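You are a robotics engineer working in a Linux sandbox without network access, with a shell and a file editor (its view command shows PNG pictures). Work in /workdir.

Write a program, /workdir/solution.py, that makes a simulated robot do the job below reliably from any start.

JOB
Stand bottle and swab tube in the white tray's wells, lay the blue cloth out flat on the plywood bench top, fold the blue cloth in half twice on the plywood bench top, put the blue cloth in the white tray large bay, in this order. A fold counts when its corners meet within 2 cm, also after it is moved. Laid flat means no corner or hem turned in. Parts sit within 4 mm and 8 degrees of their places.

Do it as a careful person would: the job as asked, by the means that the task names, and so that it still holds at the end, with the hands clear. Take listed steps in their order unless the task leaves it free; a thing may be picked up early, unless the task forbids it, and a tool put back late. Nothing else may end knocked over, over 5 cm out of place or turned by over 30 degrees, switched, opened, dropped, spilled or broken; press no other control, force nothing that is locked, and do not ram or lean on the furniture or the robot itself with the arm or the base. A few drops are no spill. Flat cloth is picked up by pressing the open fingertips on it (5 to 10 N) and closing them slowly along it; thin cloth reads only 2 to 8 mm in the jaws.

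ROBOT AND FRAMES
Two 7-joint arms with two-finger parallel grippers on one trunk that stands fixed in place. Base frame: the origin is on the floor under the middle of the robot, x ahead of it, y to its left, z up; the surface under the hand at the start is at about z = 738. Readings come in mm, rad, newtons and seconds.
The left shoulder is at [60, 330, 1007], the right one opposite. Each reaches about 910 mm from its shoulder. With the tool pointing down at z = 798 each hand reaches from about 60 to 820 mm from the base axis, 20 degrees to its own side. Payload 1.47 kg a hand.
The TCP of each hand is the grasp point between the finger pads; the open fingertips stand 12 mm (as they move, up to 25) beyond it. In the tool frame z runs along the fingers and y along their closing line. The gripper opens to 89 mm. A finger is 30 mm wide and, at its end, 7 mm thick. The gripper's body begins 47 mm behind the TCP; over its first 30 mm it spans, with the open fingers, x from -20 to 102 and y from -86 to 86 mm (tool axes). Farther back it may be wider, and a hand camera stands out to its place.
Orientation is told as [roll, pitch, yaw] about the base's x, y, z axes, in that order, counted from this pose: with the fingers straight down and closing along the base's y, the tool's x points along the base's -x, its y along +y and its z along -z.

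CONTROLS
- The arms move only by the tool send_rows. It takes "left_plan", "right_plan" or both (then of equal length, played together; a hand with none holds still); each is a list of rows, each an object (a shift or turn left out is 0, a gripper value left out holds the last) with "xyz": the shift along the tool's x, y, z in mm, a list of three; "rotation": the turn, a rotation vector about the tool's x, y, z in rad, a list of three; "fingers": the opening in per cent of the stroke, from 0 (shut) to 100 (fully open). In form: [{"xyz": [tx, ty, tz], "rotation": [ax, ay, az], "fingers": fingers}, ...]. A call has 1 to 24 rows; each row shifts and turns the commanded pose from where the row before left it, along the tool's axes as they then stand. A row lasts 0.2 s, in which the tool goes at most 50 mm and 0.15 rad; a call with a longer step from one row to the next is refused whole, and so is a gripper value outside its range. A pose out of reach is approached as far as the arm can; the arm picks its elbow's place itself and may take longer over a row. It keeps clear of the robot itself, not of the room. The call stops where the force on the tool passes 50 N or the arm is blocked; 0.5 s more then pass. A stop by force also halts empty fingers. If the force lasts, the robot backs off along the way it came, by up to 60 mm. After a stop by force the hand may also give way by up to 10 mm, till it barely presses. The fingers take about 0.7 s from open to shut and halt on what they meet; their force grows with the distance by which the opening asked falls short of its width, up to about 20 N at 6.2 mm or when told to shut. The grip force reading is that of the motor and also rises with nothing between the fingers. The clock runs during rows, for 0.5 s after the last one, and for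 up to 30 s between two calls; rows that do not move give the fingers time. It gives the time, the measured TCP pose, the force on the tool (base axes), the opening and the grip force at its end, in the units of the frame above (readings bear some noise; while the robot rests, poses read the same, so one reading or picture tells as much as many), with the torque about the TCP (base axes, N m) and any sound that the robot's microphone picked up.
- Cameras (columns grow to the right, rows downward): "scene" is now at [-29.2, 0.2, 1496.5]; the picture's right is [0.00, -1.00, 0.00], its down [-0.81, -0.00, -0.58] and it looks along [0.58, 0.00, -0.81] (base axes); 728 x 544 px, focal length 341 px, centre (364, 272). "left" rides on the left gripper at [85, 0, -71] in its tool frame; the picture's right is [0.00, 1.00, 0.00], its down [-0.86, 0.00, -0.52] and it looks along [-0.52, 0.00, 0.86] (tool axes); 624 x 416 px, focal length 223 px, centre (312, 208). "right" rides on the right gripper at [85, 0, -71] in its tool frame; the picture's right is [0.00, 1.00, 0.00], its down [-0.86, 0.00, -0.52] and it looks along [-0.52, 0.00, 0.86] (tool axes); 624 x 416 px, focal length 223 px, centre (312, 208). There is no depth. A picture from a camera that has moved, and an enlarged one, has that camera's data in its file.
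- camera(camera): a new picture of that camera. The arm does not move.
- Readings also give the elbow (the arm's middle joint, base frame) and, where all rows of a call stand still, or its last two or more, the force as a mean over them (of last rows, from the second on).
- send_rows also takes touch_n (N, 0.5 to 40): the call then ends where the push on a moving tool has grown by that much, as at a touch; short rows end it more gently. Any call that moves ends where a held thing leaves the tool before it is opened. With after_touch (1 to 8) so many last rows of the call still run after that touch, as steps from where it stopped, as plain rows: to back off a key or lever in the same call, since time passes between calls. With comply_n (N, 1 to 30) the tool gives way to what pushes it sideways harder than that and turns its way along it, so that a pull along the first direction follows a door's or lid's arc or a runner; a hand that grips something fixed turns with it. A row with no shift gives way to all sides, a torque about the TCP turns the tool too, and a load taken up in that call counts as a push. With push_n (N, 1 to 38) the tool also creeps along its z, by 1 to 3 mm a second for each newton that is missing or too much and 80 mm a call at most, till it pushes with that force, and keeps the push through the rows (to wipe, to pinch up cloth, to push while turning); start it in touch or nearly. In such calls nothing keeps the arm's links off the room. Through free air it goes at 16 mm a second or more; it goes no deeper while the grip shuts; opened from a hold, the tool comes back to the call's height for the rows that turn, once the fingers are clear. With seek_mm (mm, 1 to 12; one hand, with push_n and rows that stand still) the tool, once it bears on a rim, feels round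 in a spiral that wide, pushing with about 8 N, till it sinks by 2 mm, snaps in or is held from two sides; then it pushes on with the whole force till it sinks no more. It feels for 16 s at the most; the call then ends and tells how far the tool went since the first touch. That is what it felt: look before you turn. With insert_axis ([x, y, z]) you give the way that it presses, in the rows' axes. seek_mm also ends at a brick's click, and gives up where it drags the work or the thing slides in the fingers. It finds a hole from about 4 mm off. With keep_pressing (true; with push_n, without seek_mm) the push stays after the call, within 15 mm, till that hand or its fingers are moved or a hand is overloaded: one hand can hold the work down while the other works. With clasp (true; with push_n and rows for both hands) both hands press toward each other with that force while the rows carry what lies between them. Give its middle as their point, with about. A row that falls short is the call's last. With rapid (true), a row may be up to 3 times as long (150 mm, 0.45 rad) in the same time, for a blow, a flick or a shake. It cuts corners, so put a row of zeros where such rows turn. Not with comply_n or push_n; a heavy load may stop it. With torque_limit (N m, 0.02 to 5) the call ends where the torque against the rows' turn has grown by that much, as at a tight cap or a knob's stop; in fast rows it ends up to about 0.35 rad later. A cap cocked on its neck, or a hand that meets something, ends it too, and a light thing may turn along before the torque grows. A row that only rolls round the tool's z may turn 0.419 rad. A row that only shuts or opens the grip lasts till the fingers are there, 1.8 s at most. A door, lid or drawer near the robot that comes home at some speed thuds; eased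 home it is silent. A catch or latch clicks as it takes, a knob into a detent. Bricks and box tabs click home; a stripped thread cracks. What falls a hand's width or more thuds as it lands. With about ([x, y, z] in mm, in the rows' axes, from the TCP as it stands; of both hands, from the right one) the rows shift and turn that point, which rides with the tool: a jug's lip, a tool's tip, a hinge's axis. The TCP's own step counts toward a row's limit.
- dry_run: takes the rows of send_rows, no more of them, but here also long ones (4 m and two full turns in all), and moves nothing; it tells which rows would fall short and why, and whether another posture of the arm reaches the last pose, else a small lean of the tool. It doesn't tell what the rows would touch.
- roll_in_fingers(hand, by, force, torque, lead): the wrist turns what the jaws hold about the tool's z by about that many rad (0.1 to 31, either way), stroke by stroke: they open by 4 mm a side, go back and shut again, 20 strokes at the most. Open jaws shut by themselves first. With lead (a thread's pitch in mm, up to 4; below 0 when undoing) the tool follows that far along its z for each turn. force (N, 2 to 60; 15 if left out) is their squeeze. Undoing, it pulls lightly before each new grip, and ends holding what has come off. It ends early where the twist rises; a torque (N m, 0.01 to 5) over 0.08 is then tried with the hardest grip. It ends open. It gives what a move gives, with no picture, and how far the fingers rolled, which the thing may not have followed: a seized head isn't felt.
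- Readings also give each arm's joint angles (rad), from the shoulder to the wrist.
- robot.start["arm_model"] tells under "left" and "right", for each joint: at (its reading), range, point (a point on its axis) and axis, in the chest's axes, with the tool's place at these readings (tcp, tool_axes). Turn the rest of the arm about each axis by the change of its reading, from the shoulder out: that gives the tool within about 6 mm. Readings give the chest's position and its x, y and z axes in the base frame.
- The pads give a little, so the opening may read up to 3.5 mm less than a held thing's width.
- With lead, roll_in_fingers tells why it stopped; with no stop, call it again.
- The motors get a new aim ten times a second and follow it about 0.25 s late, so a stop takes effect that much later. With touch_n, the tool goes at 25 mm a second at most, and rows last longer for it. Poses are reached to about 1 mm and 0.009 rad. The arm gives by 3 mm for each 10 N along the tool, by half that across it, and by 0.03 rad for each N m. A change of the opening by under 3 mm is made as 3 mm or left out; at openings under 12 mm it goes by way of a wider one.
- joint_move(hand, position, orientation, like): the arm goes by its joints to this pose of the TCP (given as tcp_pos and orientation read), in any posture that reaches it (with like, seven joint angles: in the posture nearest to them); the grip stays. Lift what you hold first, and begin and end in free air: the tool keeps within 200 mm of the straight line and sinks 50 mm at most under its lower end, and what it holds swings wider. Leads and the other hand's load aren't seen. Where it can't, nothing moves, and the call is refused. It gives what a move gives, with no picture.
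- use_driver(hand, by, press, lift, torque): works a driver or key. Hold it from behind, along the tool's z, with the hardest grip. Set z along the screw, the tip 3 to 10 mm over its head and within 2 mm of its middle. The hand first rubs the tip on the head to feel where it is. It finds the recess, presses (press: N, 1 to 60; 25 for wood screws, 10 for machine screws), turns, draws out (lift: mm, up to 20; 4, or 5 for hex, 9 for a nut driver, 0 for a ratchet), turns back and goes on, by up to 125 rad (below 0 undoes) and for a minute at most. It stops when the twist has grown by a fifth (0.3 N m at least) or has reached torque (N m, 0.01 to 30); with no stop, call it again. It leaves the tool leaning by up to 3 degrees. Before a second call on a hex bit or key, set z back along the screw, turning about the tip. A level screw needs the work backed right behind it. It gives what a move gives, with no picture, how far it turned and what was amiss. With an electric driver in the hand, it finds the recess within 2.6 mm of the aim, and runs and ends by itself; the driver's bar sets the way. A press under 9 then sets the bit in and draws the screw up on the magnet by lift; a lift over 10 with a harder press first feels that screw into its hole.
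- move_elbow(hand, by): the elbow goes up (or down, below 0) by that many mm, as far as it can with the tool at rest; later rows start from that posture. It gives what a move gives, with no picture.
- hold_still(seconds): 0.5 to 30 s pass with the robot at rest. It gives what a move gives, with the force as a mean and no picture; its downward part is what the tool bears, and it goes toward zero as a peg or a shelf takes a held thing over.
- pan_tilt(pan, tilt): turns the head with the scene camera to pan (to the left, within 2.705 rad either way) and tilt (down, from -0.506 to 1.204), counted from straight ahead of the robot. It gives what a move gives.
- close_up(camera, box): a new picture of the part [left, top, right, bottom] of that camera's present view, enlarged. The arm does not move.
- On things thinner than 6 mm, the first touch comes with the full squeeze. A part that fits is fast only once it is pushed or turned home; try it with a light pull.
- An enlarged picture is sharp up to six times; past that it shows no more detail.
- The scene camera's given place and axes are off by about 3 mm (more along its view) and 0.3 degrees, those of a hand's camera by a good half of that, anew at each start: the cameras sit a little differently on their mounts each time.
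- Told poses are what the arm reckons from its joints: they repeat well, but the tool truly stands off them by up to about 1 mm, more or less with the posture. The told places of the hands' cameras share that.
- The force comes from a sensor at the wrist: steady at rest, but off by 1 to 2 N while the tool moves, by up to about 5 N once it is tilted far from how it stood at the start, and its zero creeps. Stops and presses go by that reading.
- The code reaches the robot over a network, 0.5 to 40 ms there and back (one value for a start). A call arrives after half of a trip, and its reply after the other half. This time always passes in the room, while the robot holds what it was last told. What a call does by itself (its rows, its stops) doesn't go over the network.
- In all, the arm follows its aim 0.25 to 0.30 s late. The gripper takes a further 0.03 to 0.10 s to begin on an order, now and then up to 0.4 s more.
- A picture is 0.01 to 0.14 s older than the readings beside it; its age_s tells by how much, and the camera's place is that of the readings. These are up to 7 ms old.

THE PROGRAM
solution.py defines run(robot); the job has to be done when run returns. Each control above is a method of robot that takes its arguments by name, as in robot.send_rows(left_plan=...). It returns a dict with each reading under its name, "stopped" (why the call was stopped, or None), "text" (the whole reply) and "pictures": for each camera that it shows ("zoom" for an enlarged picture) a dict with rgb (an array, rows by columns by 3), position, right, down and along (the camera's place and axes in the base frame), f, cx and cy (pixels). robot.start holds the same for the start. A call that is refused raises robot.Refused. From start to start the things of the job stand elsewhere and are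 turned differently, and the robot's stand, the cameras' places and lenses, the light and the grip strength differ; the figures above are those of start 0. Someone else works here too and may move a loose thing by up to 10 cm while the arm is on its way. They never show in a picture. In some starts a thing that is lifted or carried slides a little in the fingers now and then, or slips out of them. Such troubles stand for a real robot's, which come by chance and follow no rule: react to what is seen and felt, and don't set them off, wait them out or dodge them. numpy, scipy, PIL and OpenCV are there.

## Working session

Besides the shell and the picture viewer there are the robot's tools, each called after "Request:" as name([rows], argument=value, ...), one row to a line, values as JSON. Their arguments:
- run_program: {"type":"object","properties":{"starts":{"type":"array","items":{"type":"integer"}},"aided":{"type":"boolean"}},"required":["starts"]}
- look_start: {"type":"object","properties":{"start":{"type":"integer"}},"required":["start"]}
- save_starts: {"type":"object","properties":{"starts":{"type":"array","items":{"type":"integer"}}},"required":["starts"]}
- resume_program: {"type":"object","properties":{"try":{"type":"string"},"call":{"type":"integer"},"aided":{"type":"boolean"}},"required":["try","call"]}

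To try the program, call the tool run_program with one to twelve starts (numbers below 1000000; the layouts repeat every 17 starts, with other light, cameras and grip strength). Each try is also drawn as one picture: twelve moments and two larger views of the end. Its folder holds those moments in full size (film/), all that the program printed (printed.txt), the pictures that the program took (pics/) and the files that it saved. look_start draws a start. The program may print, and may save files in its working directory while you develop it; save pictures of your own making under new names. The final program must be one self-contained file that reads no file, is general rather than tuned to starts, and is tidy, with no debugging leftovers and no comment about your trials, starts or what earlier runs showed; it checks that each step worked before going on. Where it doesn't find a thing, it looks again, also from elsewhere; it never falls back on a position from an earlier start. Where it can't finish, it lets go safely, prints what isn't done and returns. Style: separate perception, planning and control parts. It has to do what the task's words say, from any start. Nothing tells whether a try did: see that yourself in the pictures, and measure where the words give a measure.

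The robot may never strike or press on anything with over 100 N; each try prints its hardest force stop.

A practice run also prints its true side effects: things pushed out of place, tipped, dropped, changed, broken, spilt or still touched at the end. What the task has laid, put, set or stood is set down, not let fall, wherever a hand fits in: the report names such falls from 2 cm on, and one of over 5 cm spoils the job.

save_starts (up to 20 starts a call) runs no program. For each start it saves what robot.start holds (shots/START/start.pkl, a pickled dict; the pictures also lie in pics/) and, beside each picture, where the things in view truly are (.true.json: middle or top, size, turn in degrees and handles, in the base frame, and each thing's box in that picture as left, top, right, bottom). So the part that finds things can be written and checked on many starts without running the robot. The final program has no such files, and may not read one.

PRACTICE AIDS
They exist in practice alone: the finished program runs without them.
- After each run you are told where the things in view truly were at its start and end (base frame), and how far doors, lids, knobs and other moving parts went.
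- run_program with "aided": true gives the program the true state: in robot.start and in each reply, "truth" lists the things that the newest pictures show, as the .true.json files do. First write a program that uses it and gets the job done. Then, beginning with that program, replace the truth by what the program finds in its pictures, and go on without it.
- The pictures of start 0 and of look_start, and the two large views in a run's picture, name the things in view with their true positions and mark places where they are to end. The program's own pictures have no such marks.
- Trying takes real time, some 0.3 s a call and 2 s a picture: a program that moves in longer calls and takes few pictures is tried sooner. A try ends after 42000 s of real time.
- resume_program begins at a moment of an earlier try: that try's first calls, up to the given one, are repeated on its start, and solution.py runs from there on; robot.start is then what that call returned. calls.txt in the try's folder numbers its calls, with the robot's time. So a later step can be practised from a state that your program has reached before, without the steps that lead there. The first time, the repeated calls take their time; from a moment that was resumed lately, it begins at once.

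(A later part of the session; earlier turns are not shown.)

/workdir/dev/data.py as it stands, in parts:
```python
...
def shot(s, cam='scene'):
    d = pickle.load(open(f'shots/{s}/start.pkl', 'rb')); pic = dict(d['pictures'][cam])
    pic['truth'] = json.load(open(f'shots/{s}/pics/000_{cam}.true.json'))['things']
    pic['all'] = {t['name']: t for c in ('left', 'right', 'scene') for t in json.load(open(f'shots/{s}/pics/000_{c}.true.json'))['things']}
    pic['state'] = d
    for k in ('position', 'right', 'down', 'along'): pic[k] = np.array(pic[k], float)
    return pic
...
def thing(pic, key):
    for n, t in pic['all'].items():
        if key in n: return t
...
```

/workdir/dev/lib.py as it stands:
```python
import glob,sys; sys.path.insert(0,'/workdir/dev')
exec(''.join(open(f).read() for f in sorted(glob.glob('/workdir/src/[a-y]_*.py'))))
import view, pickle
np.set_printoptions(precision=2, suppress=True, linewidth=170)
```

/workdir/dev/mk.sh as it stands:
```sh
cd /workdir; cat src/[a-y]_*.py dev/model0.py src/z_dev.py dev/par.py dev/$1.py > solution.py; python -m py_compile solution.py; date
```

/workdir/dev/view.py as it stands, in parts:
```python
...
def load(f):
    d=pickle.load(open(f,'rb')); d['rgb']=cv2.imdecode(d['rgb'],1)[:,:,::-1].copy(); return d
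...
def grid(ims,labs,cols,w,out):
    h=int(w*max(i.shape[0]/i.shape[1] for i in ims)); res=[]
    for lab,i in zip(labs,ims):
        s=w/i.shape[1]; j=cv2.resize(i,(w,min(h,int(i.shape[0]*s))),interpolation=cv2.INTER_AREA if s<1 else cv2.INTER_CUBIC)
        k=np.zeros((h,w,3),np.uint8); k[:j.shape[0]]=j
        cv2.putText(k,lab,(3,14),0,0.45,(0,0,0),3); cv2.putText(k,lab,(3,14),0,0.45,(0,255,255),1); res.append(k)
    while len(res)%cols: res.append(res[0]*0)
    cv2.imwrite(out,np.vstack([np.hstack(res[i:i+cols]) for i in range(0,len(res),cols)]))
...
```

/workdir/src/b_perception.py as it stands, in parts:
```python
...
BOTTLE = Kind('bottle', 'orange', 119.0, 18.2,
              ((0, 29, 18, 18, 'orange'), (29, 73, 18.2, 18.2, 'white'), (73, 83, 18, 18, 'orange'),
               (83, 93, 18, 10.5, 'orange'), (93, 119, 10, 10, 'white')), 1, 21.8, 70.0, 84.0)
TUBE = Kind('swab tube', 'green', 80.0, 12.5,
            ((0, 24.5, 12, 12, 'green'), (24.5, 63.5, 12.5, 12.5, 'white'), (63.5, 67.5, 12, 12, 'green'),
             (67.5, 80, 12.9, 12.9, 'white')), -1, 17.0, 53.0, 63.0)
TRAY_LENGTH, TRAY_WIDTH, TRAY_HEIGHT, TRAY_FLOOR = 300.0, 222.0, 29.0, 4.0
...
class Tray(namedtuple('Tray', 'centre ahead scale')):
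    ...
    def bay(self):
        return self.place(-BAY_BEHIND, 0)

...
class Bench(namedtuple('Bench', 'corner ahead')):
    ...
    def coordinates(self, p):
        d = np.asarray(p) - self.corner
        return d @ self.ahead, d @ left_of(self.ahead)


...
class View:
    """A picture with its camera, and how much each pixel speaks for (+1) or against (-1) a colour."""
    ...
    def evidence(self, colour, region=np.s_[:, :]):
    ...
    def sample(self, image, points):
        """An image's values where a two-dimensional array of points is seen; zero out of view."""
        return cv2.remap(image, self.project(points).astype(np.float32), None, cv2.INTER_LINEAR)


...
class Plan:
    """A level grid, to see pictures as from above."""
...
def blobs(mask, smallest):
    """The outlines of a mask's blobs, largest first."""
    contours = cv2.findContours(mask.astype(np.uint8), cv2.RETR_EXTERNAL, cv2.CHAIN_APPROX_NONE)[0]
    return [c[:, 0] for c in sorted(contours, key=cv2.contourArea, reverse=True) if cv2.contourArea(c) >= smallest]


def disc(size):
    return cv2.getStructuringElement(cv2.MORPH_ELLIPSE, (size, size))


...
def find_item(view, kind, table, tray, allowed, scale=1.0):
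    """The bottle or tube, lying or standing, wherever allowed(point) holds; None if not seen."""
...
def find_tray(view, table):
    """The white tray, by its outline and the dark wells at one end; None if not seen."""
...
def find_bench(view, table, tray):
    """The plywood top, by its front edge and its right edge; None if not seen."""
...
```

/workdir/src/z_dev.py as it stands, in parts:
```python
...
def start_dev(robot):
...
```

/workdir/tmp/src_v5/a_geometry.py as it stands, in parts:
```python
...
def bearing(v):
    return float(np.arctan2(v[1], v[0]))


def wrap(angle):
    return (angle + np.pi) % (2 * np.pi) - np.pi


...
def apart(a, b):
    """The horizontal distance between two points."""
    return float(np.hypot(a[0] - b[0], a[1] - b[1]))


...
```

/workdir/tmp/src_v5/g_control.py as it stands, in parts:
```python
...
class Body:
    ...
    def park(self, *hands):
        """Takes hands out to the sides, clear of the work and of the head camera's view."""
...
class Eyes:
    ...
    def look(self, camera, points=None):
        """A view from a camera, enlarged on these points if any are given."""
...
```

```bash
cd /workdir; sed -n '/^def find_tray/,/^def [a-z]*_well/p' src/b_perception.py | head -70; sed -n 1,33p src/h_job_items.py; cat dev/x18.py; python dev/view.py 2 728 runs/068_start55/snap*.pkl
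```

```text
def find_tray(view, table):
    """The white tray, by its outline and the dark wells at one end; None if not seen."""
    view.sample_wood(np.s_[:, :])
    plan = Plan((150, -450), (1000, 800), table + TRAY_HEIGHT / 2, 2.0)
    filled = np.maximum(view.evidence('white'), view.evidence('blue'))
    mask = cv2.morphologyEx((view.sample(view.evidence('white'), plan.points) > 0).astype(np.uint8),
                            cv2.MORPH_CLOSE, disc(5))
    best, best_score = None, 0.6
    for outline in blobs(mask, 3000)[:4]:
        centre, size, degrees = cv2.minAreaRect(outline)
        if not (260 < max(size) * plan.cell < 400 and 180 < min(size) * plan.cell < 300):
            continue
        centre, angle = plan.place(centre), np.radians(degrees) + (np.pi / 2 if size[0] < size[1] else 0)
        region = view.region(cube(centre, 210) * [1, 1, 0] + UP * table)
        view.sample_wood(region)
        gain = np.maximum(view.evidence('white', region), np.minimum(filled[region], 0))
        image = np.zeros(gain.shape, np.uint8)

        def tray_at(x, y, direction, scale):
            return Tray(np.array([x, y, table]), heading(direction), scale)

        def score(parameters):
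            outline = tray_at(*parameters).outline()
            image[:] = 0
            paint(image, view.project(np.vstack([outline + UP * 6, outline + UP * TRAY_HEIGHT]))
                  - [region[1].start, region[0].start], 1)
            return float(gain[image > 0].sum())

        score([*centre[:2], angle, 1])
        area = max(np.sum((image > 0) & (view.evidence('blue', region) < 0)), 0.4 * image.sum(), 1)
        (x, y, angle, scale), value = climb(lambda p: score(p) / area, [*centre[:2], angle, 1], np.array([5, 5, 0.04, 0.03]))
        around = Tray(np.array([x, y, table]), heading(angle), 1.2 * scale).outline()
        on_wood = np.mean(view.sample(view.red - view.blue, around[None]) > 0.2) > 0.5
        if value > best_score and 0.88 < scale < 1.12 and on_wood:
            def darkness(tray):
                rings = [tray.well(kind) + CIRCLE * kind.well_radius * share + UP * 14
                         for kind in (BOTTLE, TUBE) for share in (0.8, 1.0, 1.2)]
                return -view.sample(view.light, np.array(rings)).mean()
            best = max((tray_at(x, y, a, scale) for a in (angle, angle + np.pi)), key=darkness)
            best_score = value
    return best


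def find_well(view, kind, guess, scale):

# ======================================================================================
# The job
# ======================================================================================

def note(*words):
    """Progress and findings, for whoever watches the robot."""
    print(*words)


class Workplace:
    """What is known of the bench and the tray; kept up to date from the head camera."""

    def __init__(self, robot):
        self.body = Body(robot)
        self.eyes = Eyes(robot, self.body)
        self.bench = self.tray = None

    def overview(self):
        """A look at the whole bench with the hands out of the way."""
        self.body.park('left', 'right')
        z = self.body.table
        reach = [[x, y, z] for x in (300, 860) for y in (-480, 560)]
        for points in (reach, None, reach):
            view = self.eyes.look('scene', points)
            tray = find_tray(view, z)
            if tray is not None:
                self.tray = tray
                return view
        if self.tray is None:
            raise Failure('the tray is not in sight')
        return view

def run(robot):
    spy, place = resume_dev(robot); task = ClothTask(place); ahead = place.bench.ahead; left = left_of(ahead); body = place.body
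    task.locate(); sheet = task.cloth.sheet
    side = sheet.side_toward(-ahead); out = sheet.outward[side]; along = sheet.lines[side][1]
    def own():
        spy.tag = '_t'; place.eyes.look('left', body.pose('left').p + body.pose('left').R[:, 2] * 25 + CIRCLE * 45); spy.tag = ''
        return np.array(spy.thing('cloth')['own_corners'])
    for k, (off, tilt, force, depth, pace) in enumerate(TRIALS):
        edge = sheet.middles[side] + along * off; opening = depth + 12
        def pose(o, t):
            R = tool_axes(-UP * np.cos(t) - out * np.sin(t), left)
            tip = edge - out * depth + out * o / 2 + UP * (o / 2 + 7) * np.sin(t)
            return Pose(tip - R[:, 2] * fingertip(o), R)
        p = pose(opening, tilt)
        if k == 0: body.prepare('left', [shifted(p, UP * 200), p]); body.move('left', shifted(p, UP * 200))
        body.move('left', shifted(p, UP * 30), opening=opening); a = own()
        if k == 0: print('edges', (a - edge) @ out)
        body.move('left', shifted(p, -UP * 3), step=5, touch_n=force)
        body.send({'left': [{}, {}]}, push_n=force)
        n = int((opening - 12) / pace); os_ = np.linspace(opening, 12, n + 1)
        rows = [{}, {}] + [{'xyz': (p.R.T @ (pose(o, tilt).p - pose(o0, tilt).p)).tolist(), 'fingers': 100 * o / STROKE} for o0, o in zip(os_, os_[1:])]
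        body.send({'left': rows}, push_n=force); own()
        body.send({'left': [{'xyz': [0, 0, -0.25 * force]}, {'xyz': [0, 0, -0.01]}, {'fingers': 0}]}); j = body.opening('left'); b = own()
        body.move('left', shifted(body.pose('left'), UP * 40), step=20, settle=1); c = own()
        place.eyes.look('scene', edge + CIRCLE * 60)
        print('\n', (off, tilt, force, depth, pace), j, body.opening('left'), 'moved', np.linalg.norm(b - a, axis=1), np.linalg.norm(c - a, axis=1), end=' ')
        q = body.pose('left')
        body.move('left', shifted(q, -UP * 32 + out * (depth - 8)), step=10); body.move('left', shifted(q, -UP * 32 + out * (depth + 5)), shifted(q, out * (depth + 5)), opening=40)
TRIALS = [(0, 0.08, 6, 30, 3.5), (85, 0.22, 6, 26, 3.5), (-85, 0.0, 6, 30, 3.5)]
```

View /workdir/tmp/a.png

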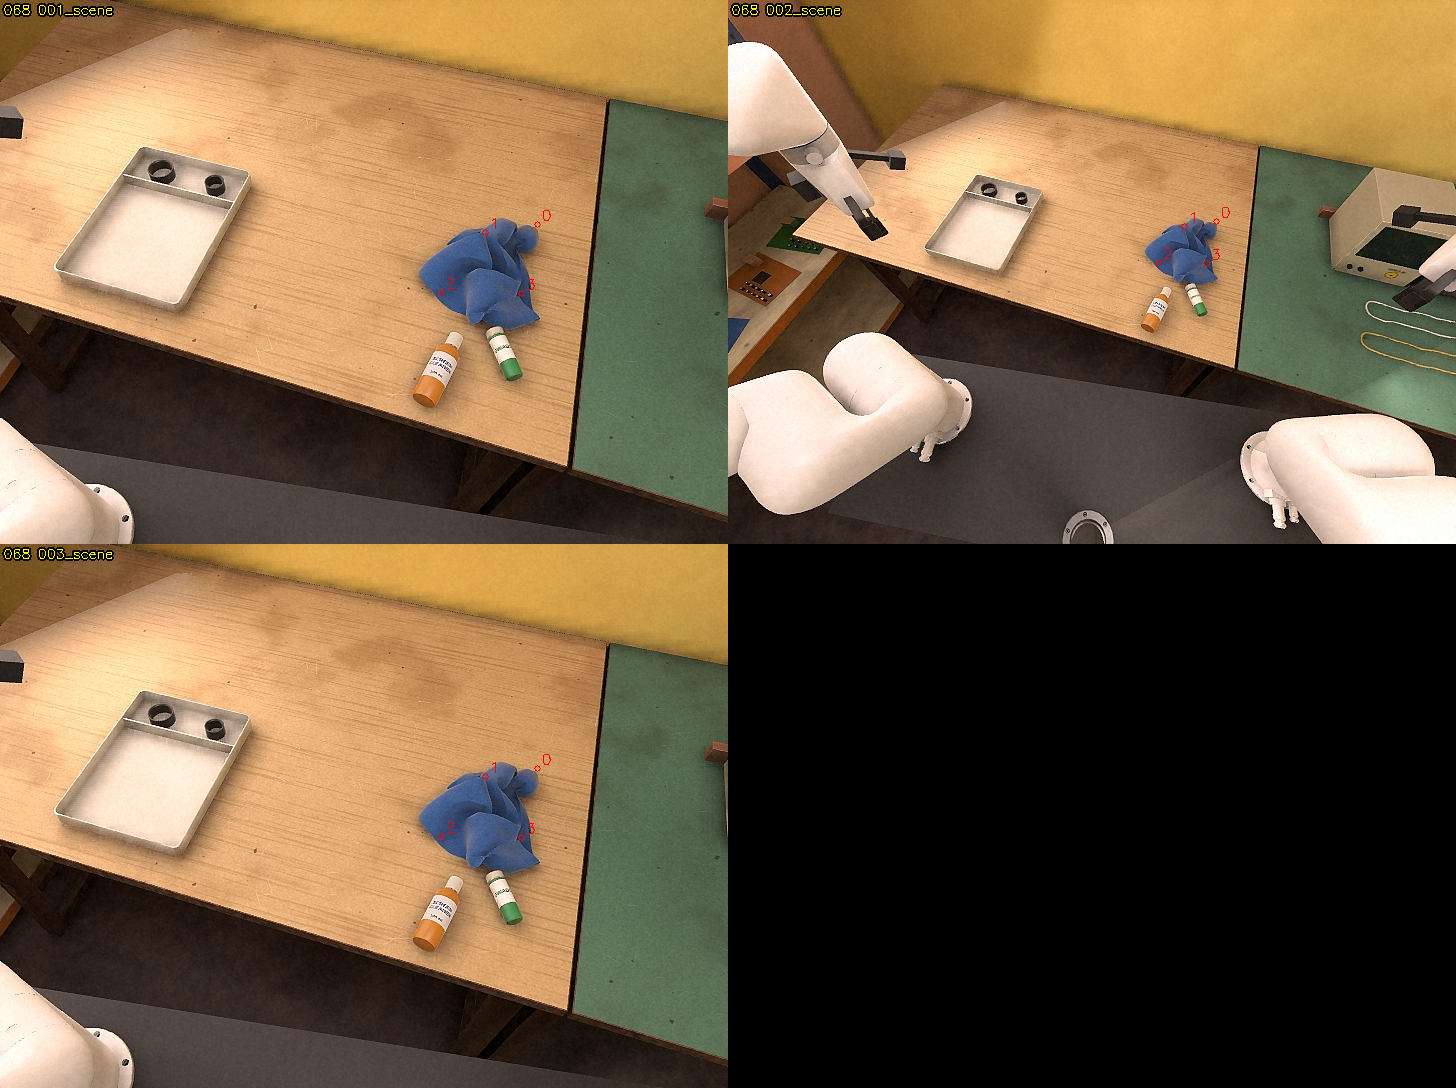

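```bash
cd /workdir; cat > tmp/t1.py <<'E'
exec(open('dev/lib.py').read())
d=view.load('runs/068_start55/snap001_scene.pkl'); v=View(d); print(v.wood)
w=v.evidence('white'); plan = Plan((150, -450), (1000, 800), 738 + TRAY_HEIGHT / 2, 2.0)
mask = cv2.morphologyEx((v.sample(w, plan.points) > 0).astype(np.uint8), cv2.MORPH_CLOSE, disc(5))
for o in blobs(mask,3000)[:4]: print(cv2.minAreaRect(o))
print(d['rgb'][150,60],d['rgb'][240,150],d['rgb'][200,300])
view.grid([cv2.cvtColor(((w+1)*127).astype(np.uint8),cv2.COLOR_GRAY2BGR), cv2.cvtColor(np.clip((v.red-v.blue)*350,0,255).astype(np.uint8),cv2.COLOR_GRAY2BGR)],['white','warmth'],2,600,'tmp/a.png')
E
python tmp/t1.py; ls dev; ls shots | tr '\n' ' '
```

```text
[0.27467775344848633, -0.37885189056396484, 5.394402027130127]
((238.7305145263672, 461.91595458984375), (198.70980834960938, 213.51492309570312), 80.7538833618164)
[254 221 163] [255 236 212] [234 179 120]
acts.py
base.py
base2.py
blunt.py
crop.py
curl.py
data.py
e1.py
e10.py
e11.py
e2.py
e3.py
e4.py
e5.py
e6.py
e7.py
e8.py
e9.py
ed.py
f1.py
f2.py
f3.py
folds.py
gath.py
kin.py
lib.py
mk.sh
mkset.py
model0.py
mont.py
opts.py
opts2.py
opts3.py
outl.py
p2.py
par.py
pk.py
seq.py
view.py
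x1.py
x10.py
x11.py
x12.py
x13.py
x14.py
x15.py
x16.py
x17.py
x18.py
x19.py
x2.py
x20.py
x21.py
x22.py
x23.py
x24.py
x25.py
x3.py
x4.py
x5.py
x6.py
x7.py
x8.py
x9.py
zs.py
0 1 10 11 12 13 14 15 16 17 18 19 2 20 21 22 23 24 25 26 27 28 29 3 30 31 32 33 34 35 36 37 38 39 4 40 41 42 43 44 45 46 47 48 49 5 50 51 52 53 54 55 56 6 7 8 9 
```

View /workdir/tmp/a.png

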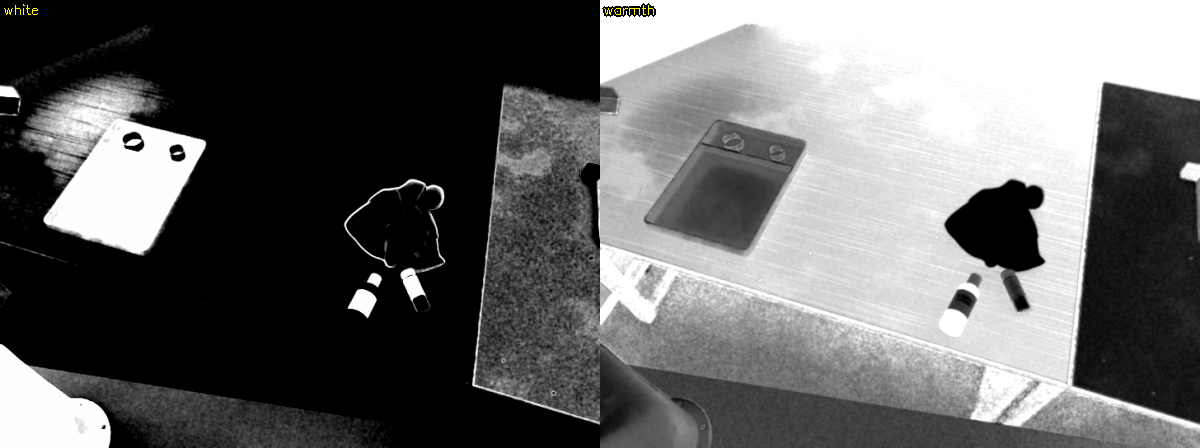

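Request:
save_starts(starts=[100,101,102,103,104,105,106,107,108,109,110,111,112,113,114,115,116,117,118,119])

```text
shots/100: start.pkl, pics/000_scene.true.json, pics/000_right.true.json, pics/000_left.true.json
shots/101: start.pkl, pics/000_scene.true.json, pics/000_right.true.json, pics/000_left.true.json
shots/102: start.pkl, pics/000_scene.true.json, pics/000_right.true.json, pics/000_left.true.json
shots/103: start.pkl, pics/000_scene.true.json, pics/000_right.true.json, pics/000_left.true.json
shots/104: start.pkl, pics/000_scene.true.json, pics/000_right.true.json, pics/000_left.true.json
shots/105: start.pkl, pics/000_scene.true.json, pics/000_right.true.json, pics/000_left.true.json
shots/106: start.pkl, pics/000_scene.true.json, pics/000_right.true.json, pics/000_left.true.json
shots/107: start.pkl, pics/000_scene.true.json, pics/000_right.true.json, pics/000_left.true.json
shots/108: start.pkl, pics/000_scene.true.json, pics/000_right.true.json, pics/000_left.true.json
shots/109: start.pkl, pics/000_scene.true.json, pics/000_right.true.json, pics/000_left.true.json
shots/110: start.pkl, pics/000_scene.true.json, pics/000_right.true.json, pics/000_left.true.json
shots/111: start.pkl, pics/000_scene.true.json, pics/000_right.true.json, pics/000_left.true.json
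shots/112: start.pkl, pics/000_scene.true.json, pics/000_right.true.json, pics/000_left.true.json
shots/113: start.pkl, pics/000_scene.true.json, pics/000_right.true.json, pics/000_left.true.json
shots/114: start.pkl, pics/000_scene.true.json, pics/000_right.true.json, pics/000_left.true.json
shots/115: start.pkl, pics/000_scene.true.json, pics/000_right.true.json, pics/000_left.true.json
shots/116: start.pkl, pics/000_scene.true.json, pics/000_right.true.json, pics/000_left.true.json
shots/117: start.pkl, pics/000_scene.true.json, pics/000_right.true.json, pics/000_left.true.json
shots/118: start.pkl, pics/000_scene.true.json, pics/000_right.true.json, pics/000_left.true.json
shots/119: start.pkl, pics/000_scene.true.json, pics/000_right.true.json, pics/000_left.true.json
```

Request:
save_starts(starts=[120,121,122,123,124,125,126,127,128,129,130,131,132,133,134,135,136,137,138,139])

```text
shots/120: start.pkl, pics/000_scene.true.json, pics/000_right.true.json, pics/000_left.true.json
shots/121: start.pkl, pics/000_scene.true.json, pics/000_right.true.json, pics/000_left.true.json
shots/122: start.pkl, pics/000_scene.true.json, pics/000_right.true.json, pics/000_left.true.json
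shots/123: start.pkl, pics/000_scene.true.json, pics/000_right.true.json, pics/000_left.true.json
shots/124: start.pkl, pics/000_scene.true.json, pics/000_right.true.json, pics/000_left.true.json
shots/125: start.pkl, pics/000_scene.true.json, pics/000_right.true.json, pics/000_left.true.json
shots/126: start.pkl, pics/000_scene.true.json, pics/000_right.true.json, pics/000_left.true.json
shots/127: start.pkl, pics/000_scene.true.json, pics/000_right.true.json, pics/000_left.true.json
shots/128: start.pkl, pics/000_scene.true.json, pics/000_right.true.json, pics/000_left.true.json
shots/129: start.pkl, pics/000_scene.true.json, pics/000_right.true.json, pics/000_left.true.json
shots/130: start.pkl, pics/000_scene.true.json, pics/000_right.true.json, pics/000_left.true.json
shots/131: start.pkl, pics/000_scene.true.json, pics/000_right.true.json, pics/000_left.true.json
shots/132: start.pkl, pics/000_scene.true.json, pics/000_right.true.json, pics/000_left.true.json
shots/133: start.pkl, pics/000_scene.true.json, pics/000_right.true.json, pics/000_left.true.json
shots/134: start.pkl, pics/000_scene.true.json, pics/000_right.true.json, pics/000_left.true.json
shots/135: start.pkl, pics/000_scene.true.json, pics/000_right.true.json, pics/000_left.true.json
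shots/136: start.pkl, pics/000_scene.true.json, pics/000_right.true.json, pics/000_left.true.json
shots/137: start.pkl, pics/000_scene.true.json, pics/000_right.true.json, pics/000_left.true.json
shots/138: start.pkl, pics/000_scene.true.json, pics/000_right.true.json, pics/000_left.true.json
shots/139: start.pkl, pics/000_scene.true.json, pics/000_right.true.json, pics/000_left.true.json
```

Request:
save_starts(starts=[140,141,142,143,144,145,146,147,148,149,150,151,152,153,154,155,156,157,158,159])

```text
shots/140: start.pkl, pics/000_scene.true.json, pics/000_right.true.json, pics/000_left.true.json
shots/141: start.pkl, pics/000_scene.true.json, pics/000_right.true.json, pics/000_left.true.json
shots/142: start.pkl, pics/000_scene.true.json, pics/000_right.true.json, pics/000_left.true.json
shots/143: start.pkl, pics/000_scene.true.json, pics/000_right.true.json, pics/000_left.true.json
shots/144: start.pkl, pics/000_scene.true.json, pics/000_right.true.json, pics/000_left.true.json
shots/145: start.pkl, pics/000_scene.true.json, pics/000_right.true.json, pics/000_left.true.json
shots/146: start.pkl, pics/000_scene.true.json, pics/000_right.true.json, pics/000_left.true.json
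shots/147: start.pkl, pics/000_scene.true.json, pics/000_right.true.json, pics/000_left.true.json
shots/148: start.pkl, pics/000_scene.true.json, pics/000_right.true.json, pics/000_left.true.json
shots/149: start.pkl, pics/000_scene.true.json, pics/000_right.true.json, pics/000_left.true.json
shots/150: start.pkl, pics/000_scene.true.json, pics/000_right.true.json, pics/000_left.true.json
shots/151: start.pkl, pics/000_scene.true.json, pics/000_right.true.json, pics/000_left.true.json
shots/152: start.pkl, pics/000_scene.true.json, pics/000_right.true.json, pics/000_left.true.json
shots/153: start.pkl, pics/000_scene.true.json, pics/000_right.true.json, pics/000_left.true.json
shots/154: start.pkl, pics/000_scene.true.json, pics/000_right.true.json, pics/000_left.true.json
shots/155: start.pkl, pics/000_scene.true.json, pics/000_right.true.json, pics/000_left.true.json
shots/156: start.pkl, pics/000_scene.true.json, pics/000_right.true.json, pics/000_left.true.json
shots/157: start.pkl, pics/000_scene.true.json, pics/000_right.true.json, pics/000_left.true.json
shots/158: start.pkl, pics/000_scene.true.json, pics/000_right.true.json, pics/000_left.true.json
shots/159: start.pkl, pics/000_scene.true.json, pics/000_right.true.json, pics/000_left.true.json
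```

```bash
cd /workdir; cat dev/e1.py dev/data.py | head -60; sed -n '/^def find_well/,/^def free_spot/p' src/b_perception.py | head -90
```

```text
def run(robot):
    c = Ctl(robot)
    print([k for k in dir(robot) if not k.startswith('_')])
    t=time.time()
    r = robot.close_up(camera='scene', box=[400, 210, 520, 345]); print(r['text'], r['pictures'].keys(), {k:(v if k!='rgb' else v.shape) for k,v in r['pictures']['zoom'].items()})
    r = robot.close_up(camera='scene', box=[180, 220, 310, 345])
    r = c.move({'right': ([430, -240, 900], rot()), 'left': ([600, 300, 880], rot())}); print(r['text'], r.get('pictures', {}).keys())
    r = robot.camera(camera='right'); print(r['text'])
    r = robot.close_up(camera='right', box=[200, 30, 420, 250]); print({k:(v if k!='rgb' else v.shape) for k,v in r['pictures']['zoom'].items()})
    r = robot.camera(camera='left')
    r = robot.close_up(camera='left', box=[200, 30, 420, 250])
    r = c.move({'right': ([580, -240, 930], rot())}); print(r['text'])
    r = robot.camera(camera='right')
    r = robot.close_up(camera='right', box=[162, 0, 462, 280])
    print(r['truth'])
    r = robot.dry_run(right_plan=[{'xyz':[0,500,0]}]); print(r)
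import pickle, json, glob, numpy as np, cv2
def shot(s, cam='scene'):
    d = pickle.load(open(f'shots/{s}/start.pkl', 'rb')); pic = dict(d['pictures'][cam])
    pic['truth'] = json.load(open(f'shots/{s}/pics/000_{cam}.true.json'))['things']
    pic['all'] = {t['name']: t for c in ('left', 'right', 'scene') for t in json.load(open(f'shots/{s}/pics/000_{c}.true.json'))['things']}
    pic['state'] = d
    for k in ('position', 'right', 'down', 'along'): pic[k] = np.array(pic[k], float)
    return pic
def snap(f):
    d = pickle.load(open(f, 'rb')); d['rgb'] = cv2.imdecode(d['rgb'], 1)[:, :, ::-1].copy(); d['all'] = {t['name']: t for t in d['truth'] or []}; return d
def thing(pic, key):
    for n, t in pic['all'].items():
        if key in n: return t
def project(pic, P):
    d = np.atleast_2d(P) - pic['position']; z = d @ pic['along']
    return np.column_stack([pic['cx'] + pic['f'] * (d @ pic['right']) / z, pic['cy'] + pic['f'] * (d @ pic['down']) / z])
def grid(ims, cols, w, out='tmp/a.png', labs=None):
    h = int(w * max(i.shape[0] / i.shape[1] for i in ims)); res = []
    for n, i in enumerate(ims):
        if i.ndim == 2: i = np.dstack([i] * 3)
        s = w / i.shape[1]; j = cv2.resize(np.ascontiguousarray(i), (w, min(h, int(i.shape[0] * s))), interpolation=cv2.INTER_AREA if s < 1 else cv2.INTER_CUBIC)
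        k = np.zeros((h, w, 3), np.uint8); k[:j.shape[0]] = j
        lab = str(labs[n] if labs else n); cv2.putText(k, lab, (3, 14), 0, 0.45, (0, 0, 0), 3); cv2.putText(k, lab, (3, 14), 0, 0.45, (255, 255, 0), 1); res.append(k)
    while len(res) % cols: res.append(res[0] * 0)
    cv2.imwrite(out, np.vstack([np.hstack(res[i:i + cols]) for i in range(0, len(res), cols)])[:, :, ::-1])
def find_well(view, kind, guess, scale):
    """The middle of an empty well near a guess, by the edges of its dark ring; None if not there."""
    fine = np.array([heading(a) for a in np.linspace(0, 2 * np.pi, 72, endpoint=False)])
    toward_eye = fine @ level(view.position - guess) > 0
    outer_z, inner_z = np.where(toward_eye, TRAY_FLOOR, WELL_TOP), np.full(72, WELL_TOP)

    def contrasts(centres, size):
        radius = kind.well_radius * size
        def light(r, z):
            return view.sample(view.light, centres[:, None] + fine * r + UP * z[:, None])
        outer = light(radius + 1.2, outer_z) - light(radius - 1.2, outer_z)
        inner = light(radius - WELL_WALL - 1.2, inner_z) - light(radius - WELL_WALL + 1.2, inner_z)
        return np.clip(np.hstack([outer, inner[:, toward_eye]]), -0.35, 0.35)

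    grid = Plan(guess - 16, guess + 16, guess[2], 1.0).points.reshape(-1, 3)
    start = grid[np.argmax(contrasts(grid, scale).mean(axis=1))]
    (x, y, size), _ = climb(lambda p: 10 * contrasts(np.array([[p[0], p[1], guess[2]]]), p[2]).mean(),
                            [*start[:2], scale], np.array([0.7, 0.7, 0.03]))
    centre = np.array([x, y, guess[2]])
    return centre if np.mean(contrasts(centre[None], size) > 0.04) > 0.6 and abs(size - scale) < 0.1 else None


def find_bench(view, table, tray):
    """The plywood top, by its front edge and its right edge; None if not seen."""
    plan = Plan((100, -800), (900, 500), table, 2.0)
    view.sample_wood(view.region(cube(tray.centre, 330) * [1, 1, 0] + UP * table))
    mask = cv2.morphologyEx((view.sample(view.evidence('wood'), plan.points) > 0).astype(np.uint8), cv2.MORPH_OPEN, disc(3))
    outlines = blobs(cv2.morphologyEx(mask, cv2.MORPH_CLOSE, disc(3)), 20000)
    if not outlines:
        return None
    points = plan.place(outlines[0])

    def best_line(points, normals):
        """The line that most points lie on, among those that have the top on their inner side."""
        options = []
        for normal in normals:
            offsets = points @ normal
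            outer = np.sort(offsets[offsets < offsets.min() + 120])
            counts = np.searchsorted(outer, outer + 4) - np.arange(len(outer))
            options.append((counts.max(), outer[counts.argmax()] + 2, normal))
        return max(options, key=lambda option: option[0])

    inner = points[(points[:, 0] > 110) & (points[:, 0] < 890) & (np.abs(points[:, 1] + 150) < 640)]
    count, front, ahead = best_line(inner, [heading(a) for a in np.arange(-0.5, 0.5, 0.004)])
    other_count, right, left = best_line(inner, [left_of(ahead)])
    return Bench(ahead * front + left * right + UP * table, ahead) if min(count, other_count) > 40 else None


FINGERTIP_ROUNDING = 1.75


def fingertip_error(view, tool):
    """How far the camera truly sits from its told place, judged by the shut fingertips; None if unclear."""
    across, along = np.meshgrid(np.arange(-16, 16.01, 0.1), np.arange(-10, 14.01, 0.1))
    tip = tool.p + tool.R @ [FINGER_HALF_WIDTH, 0, fingertip(0)]
    light = view.sample(view.light, tip + across[..., None] * view.axes[0] + along[..., None] * view.axes[1])
    black = light < (np.percentile(light, 10) + np.percentile(light[:30], 50)) / 2
    rows = np.flatnonzero(black.sum(axis=1) > 60)
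    if not len(rows) or not 30 < rows[0] < 170:
        return None
    band = black[rows[0] + 10:rows[0] + 60]
    sideways = np.median([(across[0, row][0] + across[0, row][-1]) / 2 for row in band if row.any()])
    error = -sideways * view.axes[0] - (along[rows[0], 0] - FINGERTIP_ROUNDING) * view.axes[1]
    return error if norm(error) < 7 else None


def free_spot(view, bench, wish, clearance):
```

```bash
cd /workdir; cat > dev/p3.py <<'E'
exec(open('dev/lib.py').read())
import data, os, multiprocessing
def one(s):
    pic=data.shot(s); v=View(pic); b=data.thing(pic,'bench'); z=b['top'][2]; bay=data.thing(pic,'large bay'); out=[]
    t=find_tray(v,738.0); t=find_tray(v,z) if t else None
    if t is None: return '%d NO TRAY'%s
    if bay:
        e=apart(t.bay(),np.array(bay['top'])); a=np.degrees(wrap(bearing(t.ahead)-np.radians(bay['turn']+90))) if 'turn' in bay else 0
        if e>9 or abs(a)>2.5: out.append('tray %.0f %.1f %.2f'%(e,a,t.scale))
    B=find_bench(v,z,t)
    if B is None: return '%d NO BENCH'%s
    c=np.array(B.coordinates(np.array(b['top'])))
    if abs(c[0]-375)>12 or abs(c[1]-575)>20: out.append('bench %s'%c.round())
    def on(p):
        a,l=B.coordinates(p); return -10<a<750 and -60<l<1150
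    if 'items' in sys.argv:
      for k,n in ((BOTTLE,'bottle'),(TUBE,'tube')):
        it=find_item(v,k,z,t,on,1.0); tr=data.thing(pic,n); seen=any(n in x['name'] for x in pic['truth'])
        if tr and seen and (it is None or apart(it.foot+it.axis*k.length/2,np.array(tr['centre']))>14): out.append(n+(' none' if it is None else ' off'))
    return '%d '%s+' '.join(out) if out else None
if __name__=='__main__':
    S=sorted(int(s) for s in os.listdir('shots'))
    print(data.thing(data.shot(0),'large bay'))
    with multiprocessing.Pool(2) as p: print(*[r for r in p.map(one,S) if r],sep='; ')
E
OMP_NUM_THREADS=1 python dev/p3.py
```

```text
{'name': 'white tray large bay', 'top': [434.0, 308.0, 742.0], 'size': [219.0, 223.0], 'yaw': -89.0}
0 bench [395. 608.]; 1 NO TRAY; 2 NO TRAY; 3 bench [398. 600.]; 4 NO TRAY; 5 NO TRAY; 6 bench [397. 597.]; 7 bench [402. 605.]; 8 bench [397. 604.]; 9 bench [397. 608.]; 10 bench [402. 605.]; 11 tray 922 0.0 1.05 bench [401. 605.]; 12 bench [402. 601.]; 13 bench [397. 606.]; 14 bench [402. 608.]; 15 bench [400. 600.]; 16 bench [402. 608.]; 17 bench [406. 598.]; 18 NO TRAY; 19 bench [397. 611.]; 20 NO BENCH; 21 tray 12 0.0 1.00 bench [394. 601.]; 22 bench [399. 606.]; 23 NO TRAY; 24 bench [399. 598.]; 25 NO BENCH; 26 bench [398. 604.]; 27 bench [396. 605.]; 28 bench [398. 606.]; 29 NO TRAY; 30 NO BENCH; 31 NO TRAY; 32 bench [396. 599.]; 33 bench [396. 610.]; 34 bench [402. 603.]; 35 NO TRAY; 36 bench [400. 604.]; 37 bench [395. 597.]; 38 NO TRAY; 39 bench [401. 601.]; 40 tray 13 0.0 1.03 bench [395. 597.]; 41 bench [403. 603.]; 42 bench [402. 606.]; 43 bench [397. 602.]; 44 NO BENCH; 45 NO TRAY; 46 bench [397. 605.]; 47 NO BENCH; 48 bench [397. 607.]; 49 bench [400. 605.]; 50 tray 561 0.0 1.08 bench [400. 596.]; 51 tray 11 0.0 0.99 bench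 [392. 600.]; 52 NO TRAY; 53 bench [404. 607.]; 54 bench [397. 604.]; 55 NO TRAY; 56 bench [398. 602.]; 100 bench [405. 604.]; 101 NO BENCH; 102 bench [398. 605.]; 103 NO TRAY; 104 bench [398. 600.]; 105 NO TRAY; 106 bench [397. 604.]; 107 bench [393. 612.]; 108 NO TRAY; 109 NO TRAY; 110 tray 508 0.0 0.93 bench [400. 602.]; 111 bench [398. 601.]; 112 NO BENCH; 113 bench [397. 606.]; 114 bench [398. 611.]; 115 bench [398. 606.]; 116 bench [399. 608.]; 117 bench [396. 606.]; 118 bench [403. 615.]; 119 bench [396. 611.]; 120 NO TRAY; 121 bench [397. 600.]; 122 bench [400. 606.]; 123 NO TRAY; 124 NO BENCH; 125 tray 524 0.0 1.06 bench [394. 606.]; 126 NO TRAY; 127 bench [396. 611.]; 128 bench [395. 610.]; 129 NO BENCH; 130 bench [396. 602.]; 131 bench [394. 613.]; 132 bench [401. 606.]; 133 tray 11 0.0 1.02 bench [394. 604.]; 134 bench [392. 604.]; 135 bench [396. 610.]; 136 NO BENCH; 137 NO TRAY; 138 tray 10 0.0 0.96 bench [405. 615.]; 139 bench [398. 601.]; 140 NO TRAY; 141 bench [393. 608.]; 142 NO BENCH; 143 NO TRAY; 144 bench [398. 609.]; 145 bench [401. 609.]; 146 bench [401. 602.]; 147 NO TRAY; 148 bench [401. 606.]; 149 bench [394. 604.]; 150 bench [393. 609.]; 151 bench [399. 600.]; 152 bench [398. 604.]; 153 bench [397. 603.]; 154 bench [401. 606.]; 155 tray 12 0.0 0.94 bench [405. 608.]; 156 bench [395. 598.]; 157 tray 10 0.0 0.98 bench [394. 604.]; 158 NO TRAY; 159 NO BENCH
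```

```bash
cd /workdir; cat > tmp/t1.py <<'E'
exec(open('dev/lib.py').read())
import data, os
S=sorted(int(s) for s in os.listdir('shots')); ims=[]
for s in S:
    pic=data.shot(s); ims.append(pic['rgb'][110:390,100:600])
data.grid(ims,11,175,labs=S)
E
python tmp/t1.py
```

```text
(no output)
```

View /workdir/tmp/a.png

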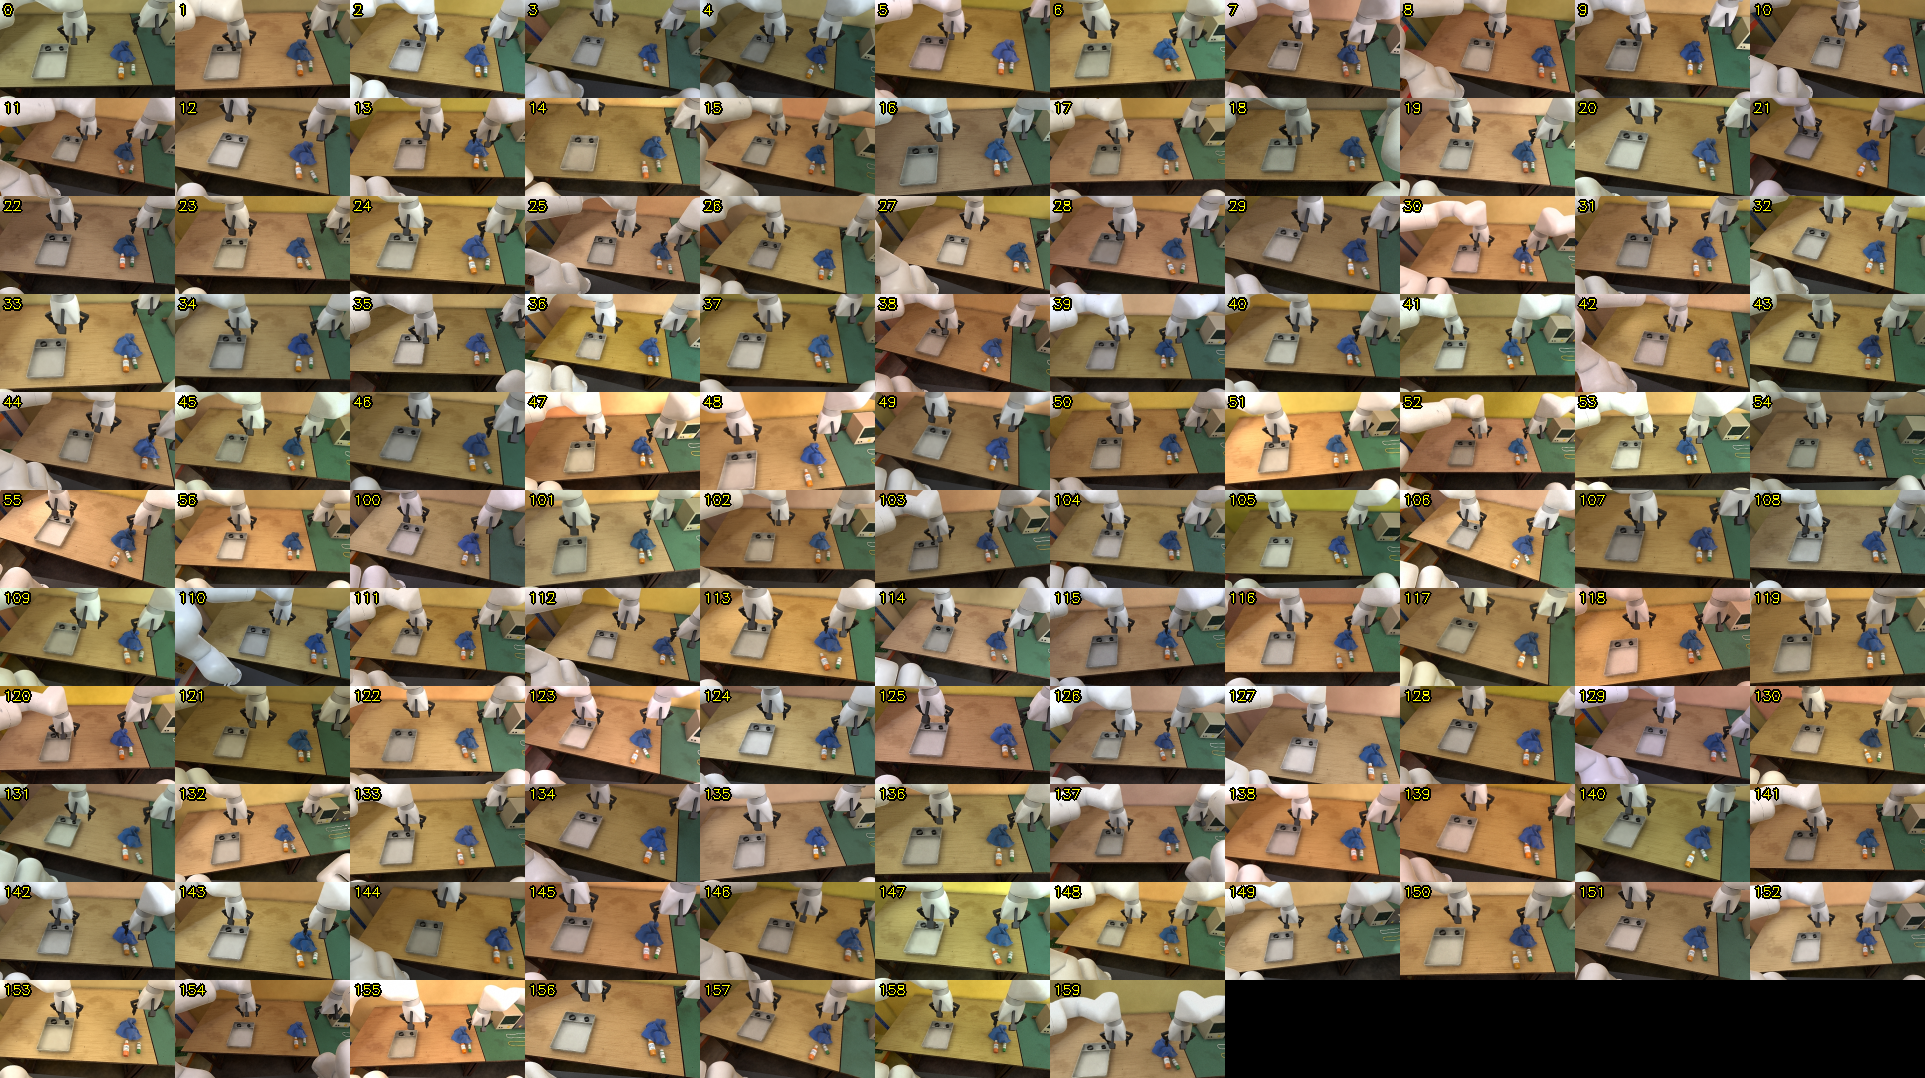

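```bash
cd /workdir; cat > dev/x26.py <<'E'
def run(robot):
    spy, place = start_dev(robot)
    place.body.park('left', 'right'); z = place.body.table
    place.eyes.look('scene', [[x, y, z] for x in (300, 860) for y in (-480, 560)]); place.eyes.look('scene')
E
sh dev/mk.sh x26
```

```text
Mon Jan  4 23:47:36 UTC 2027
```

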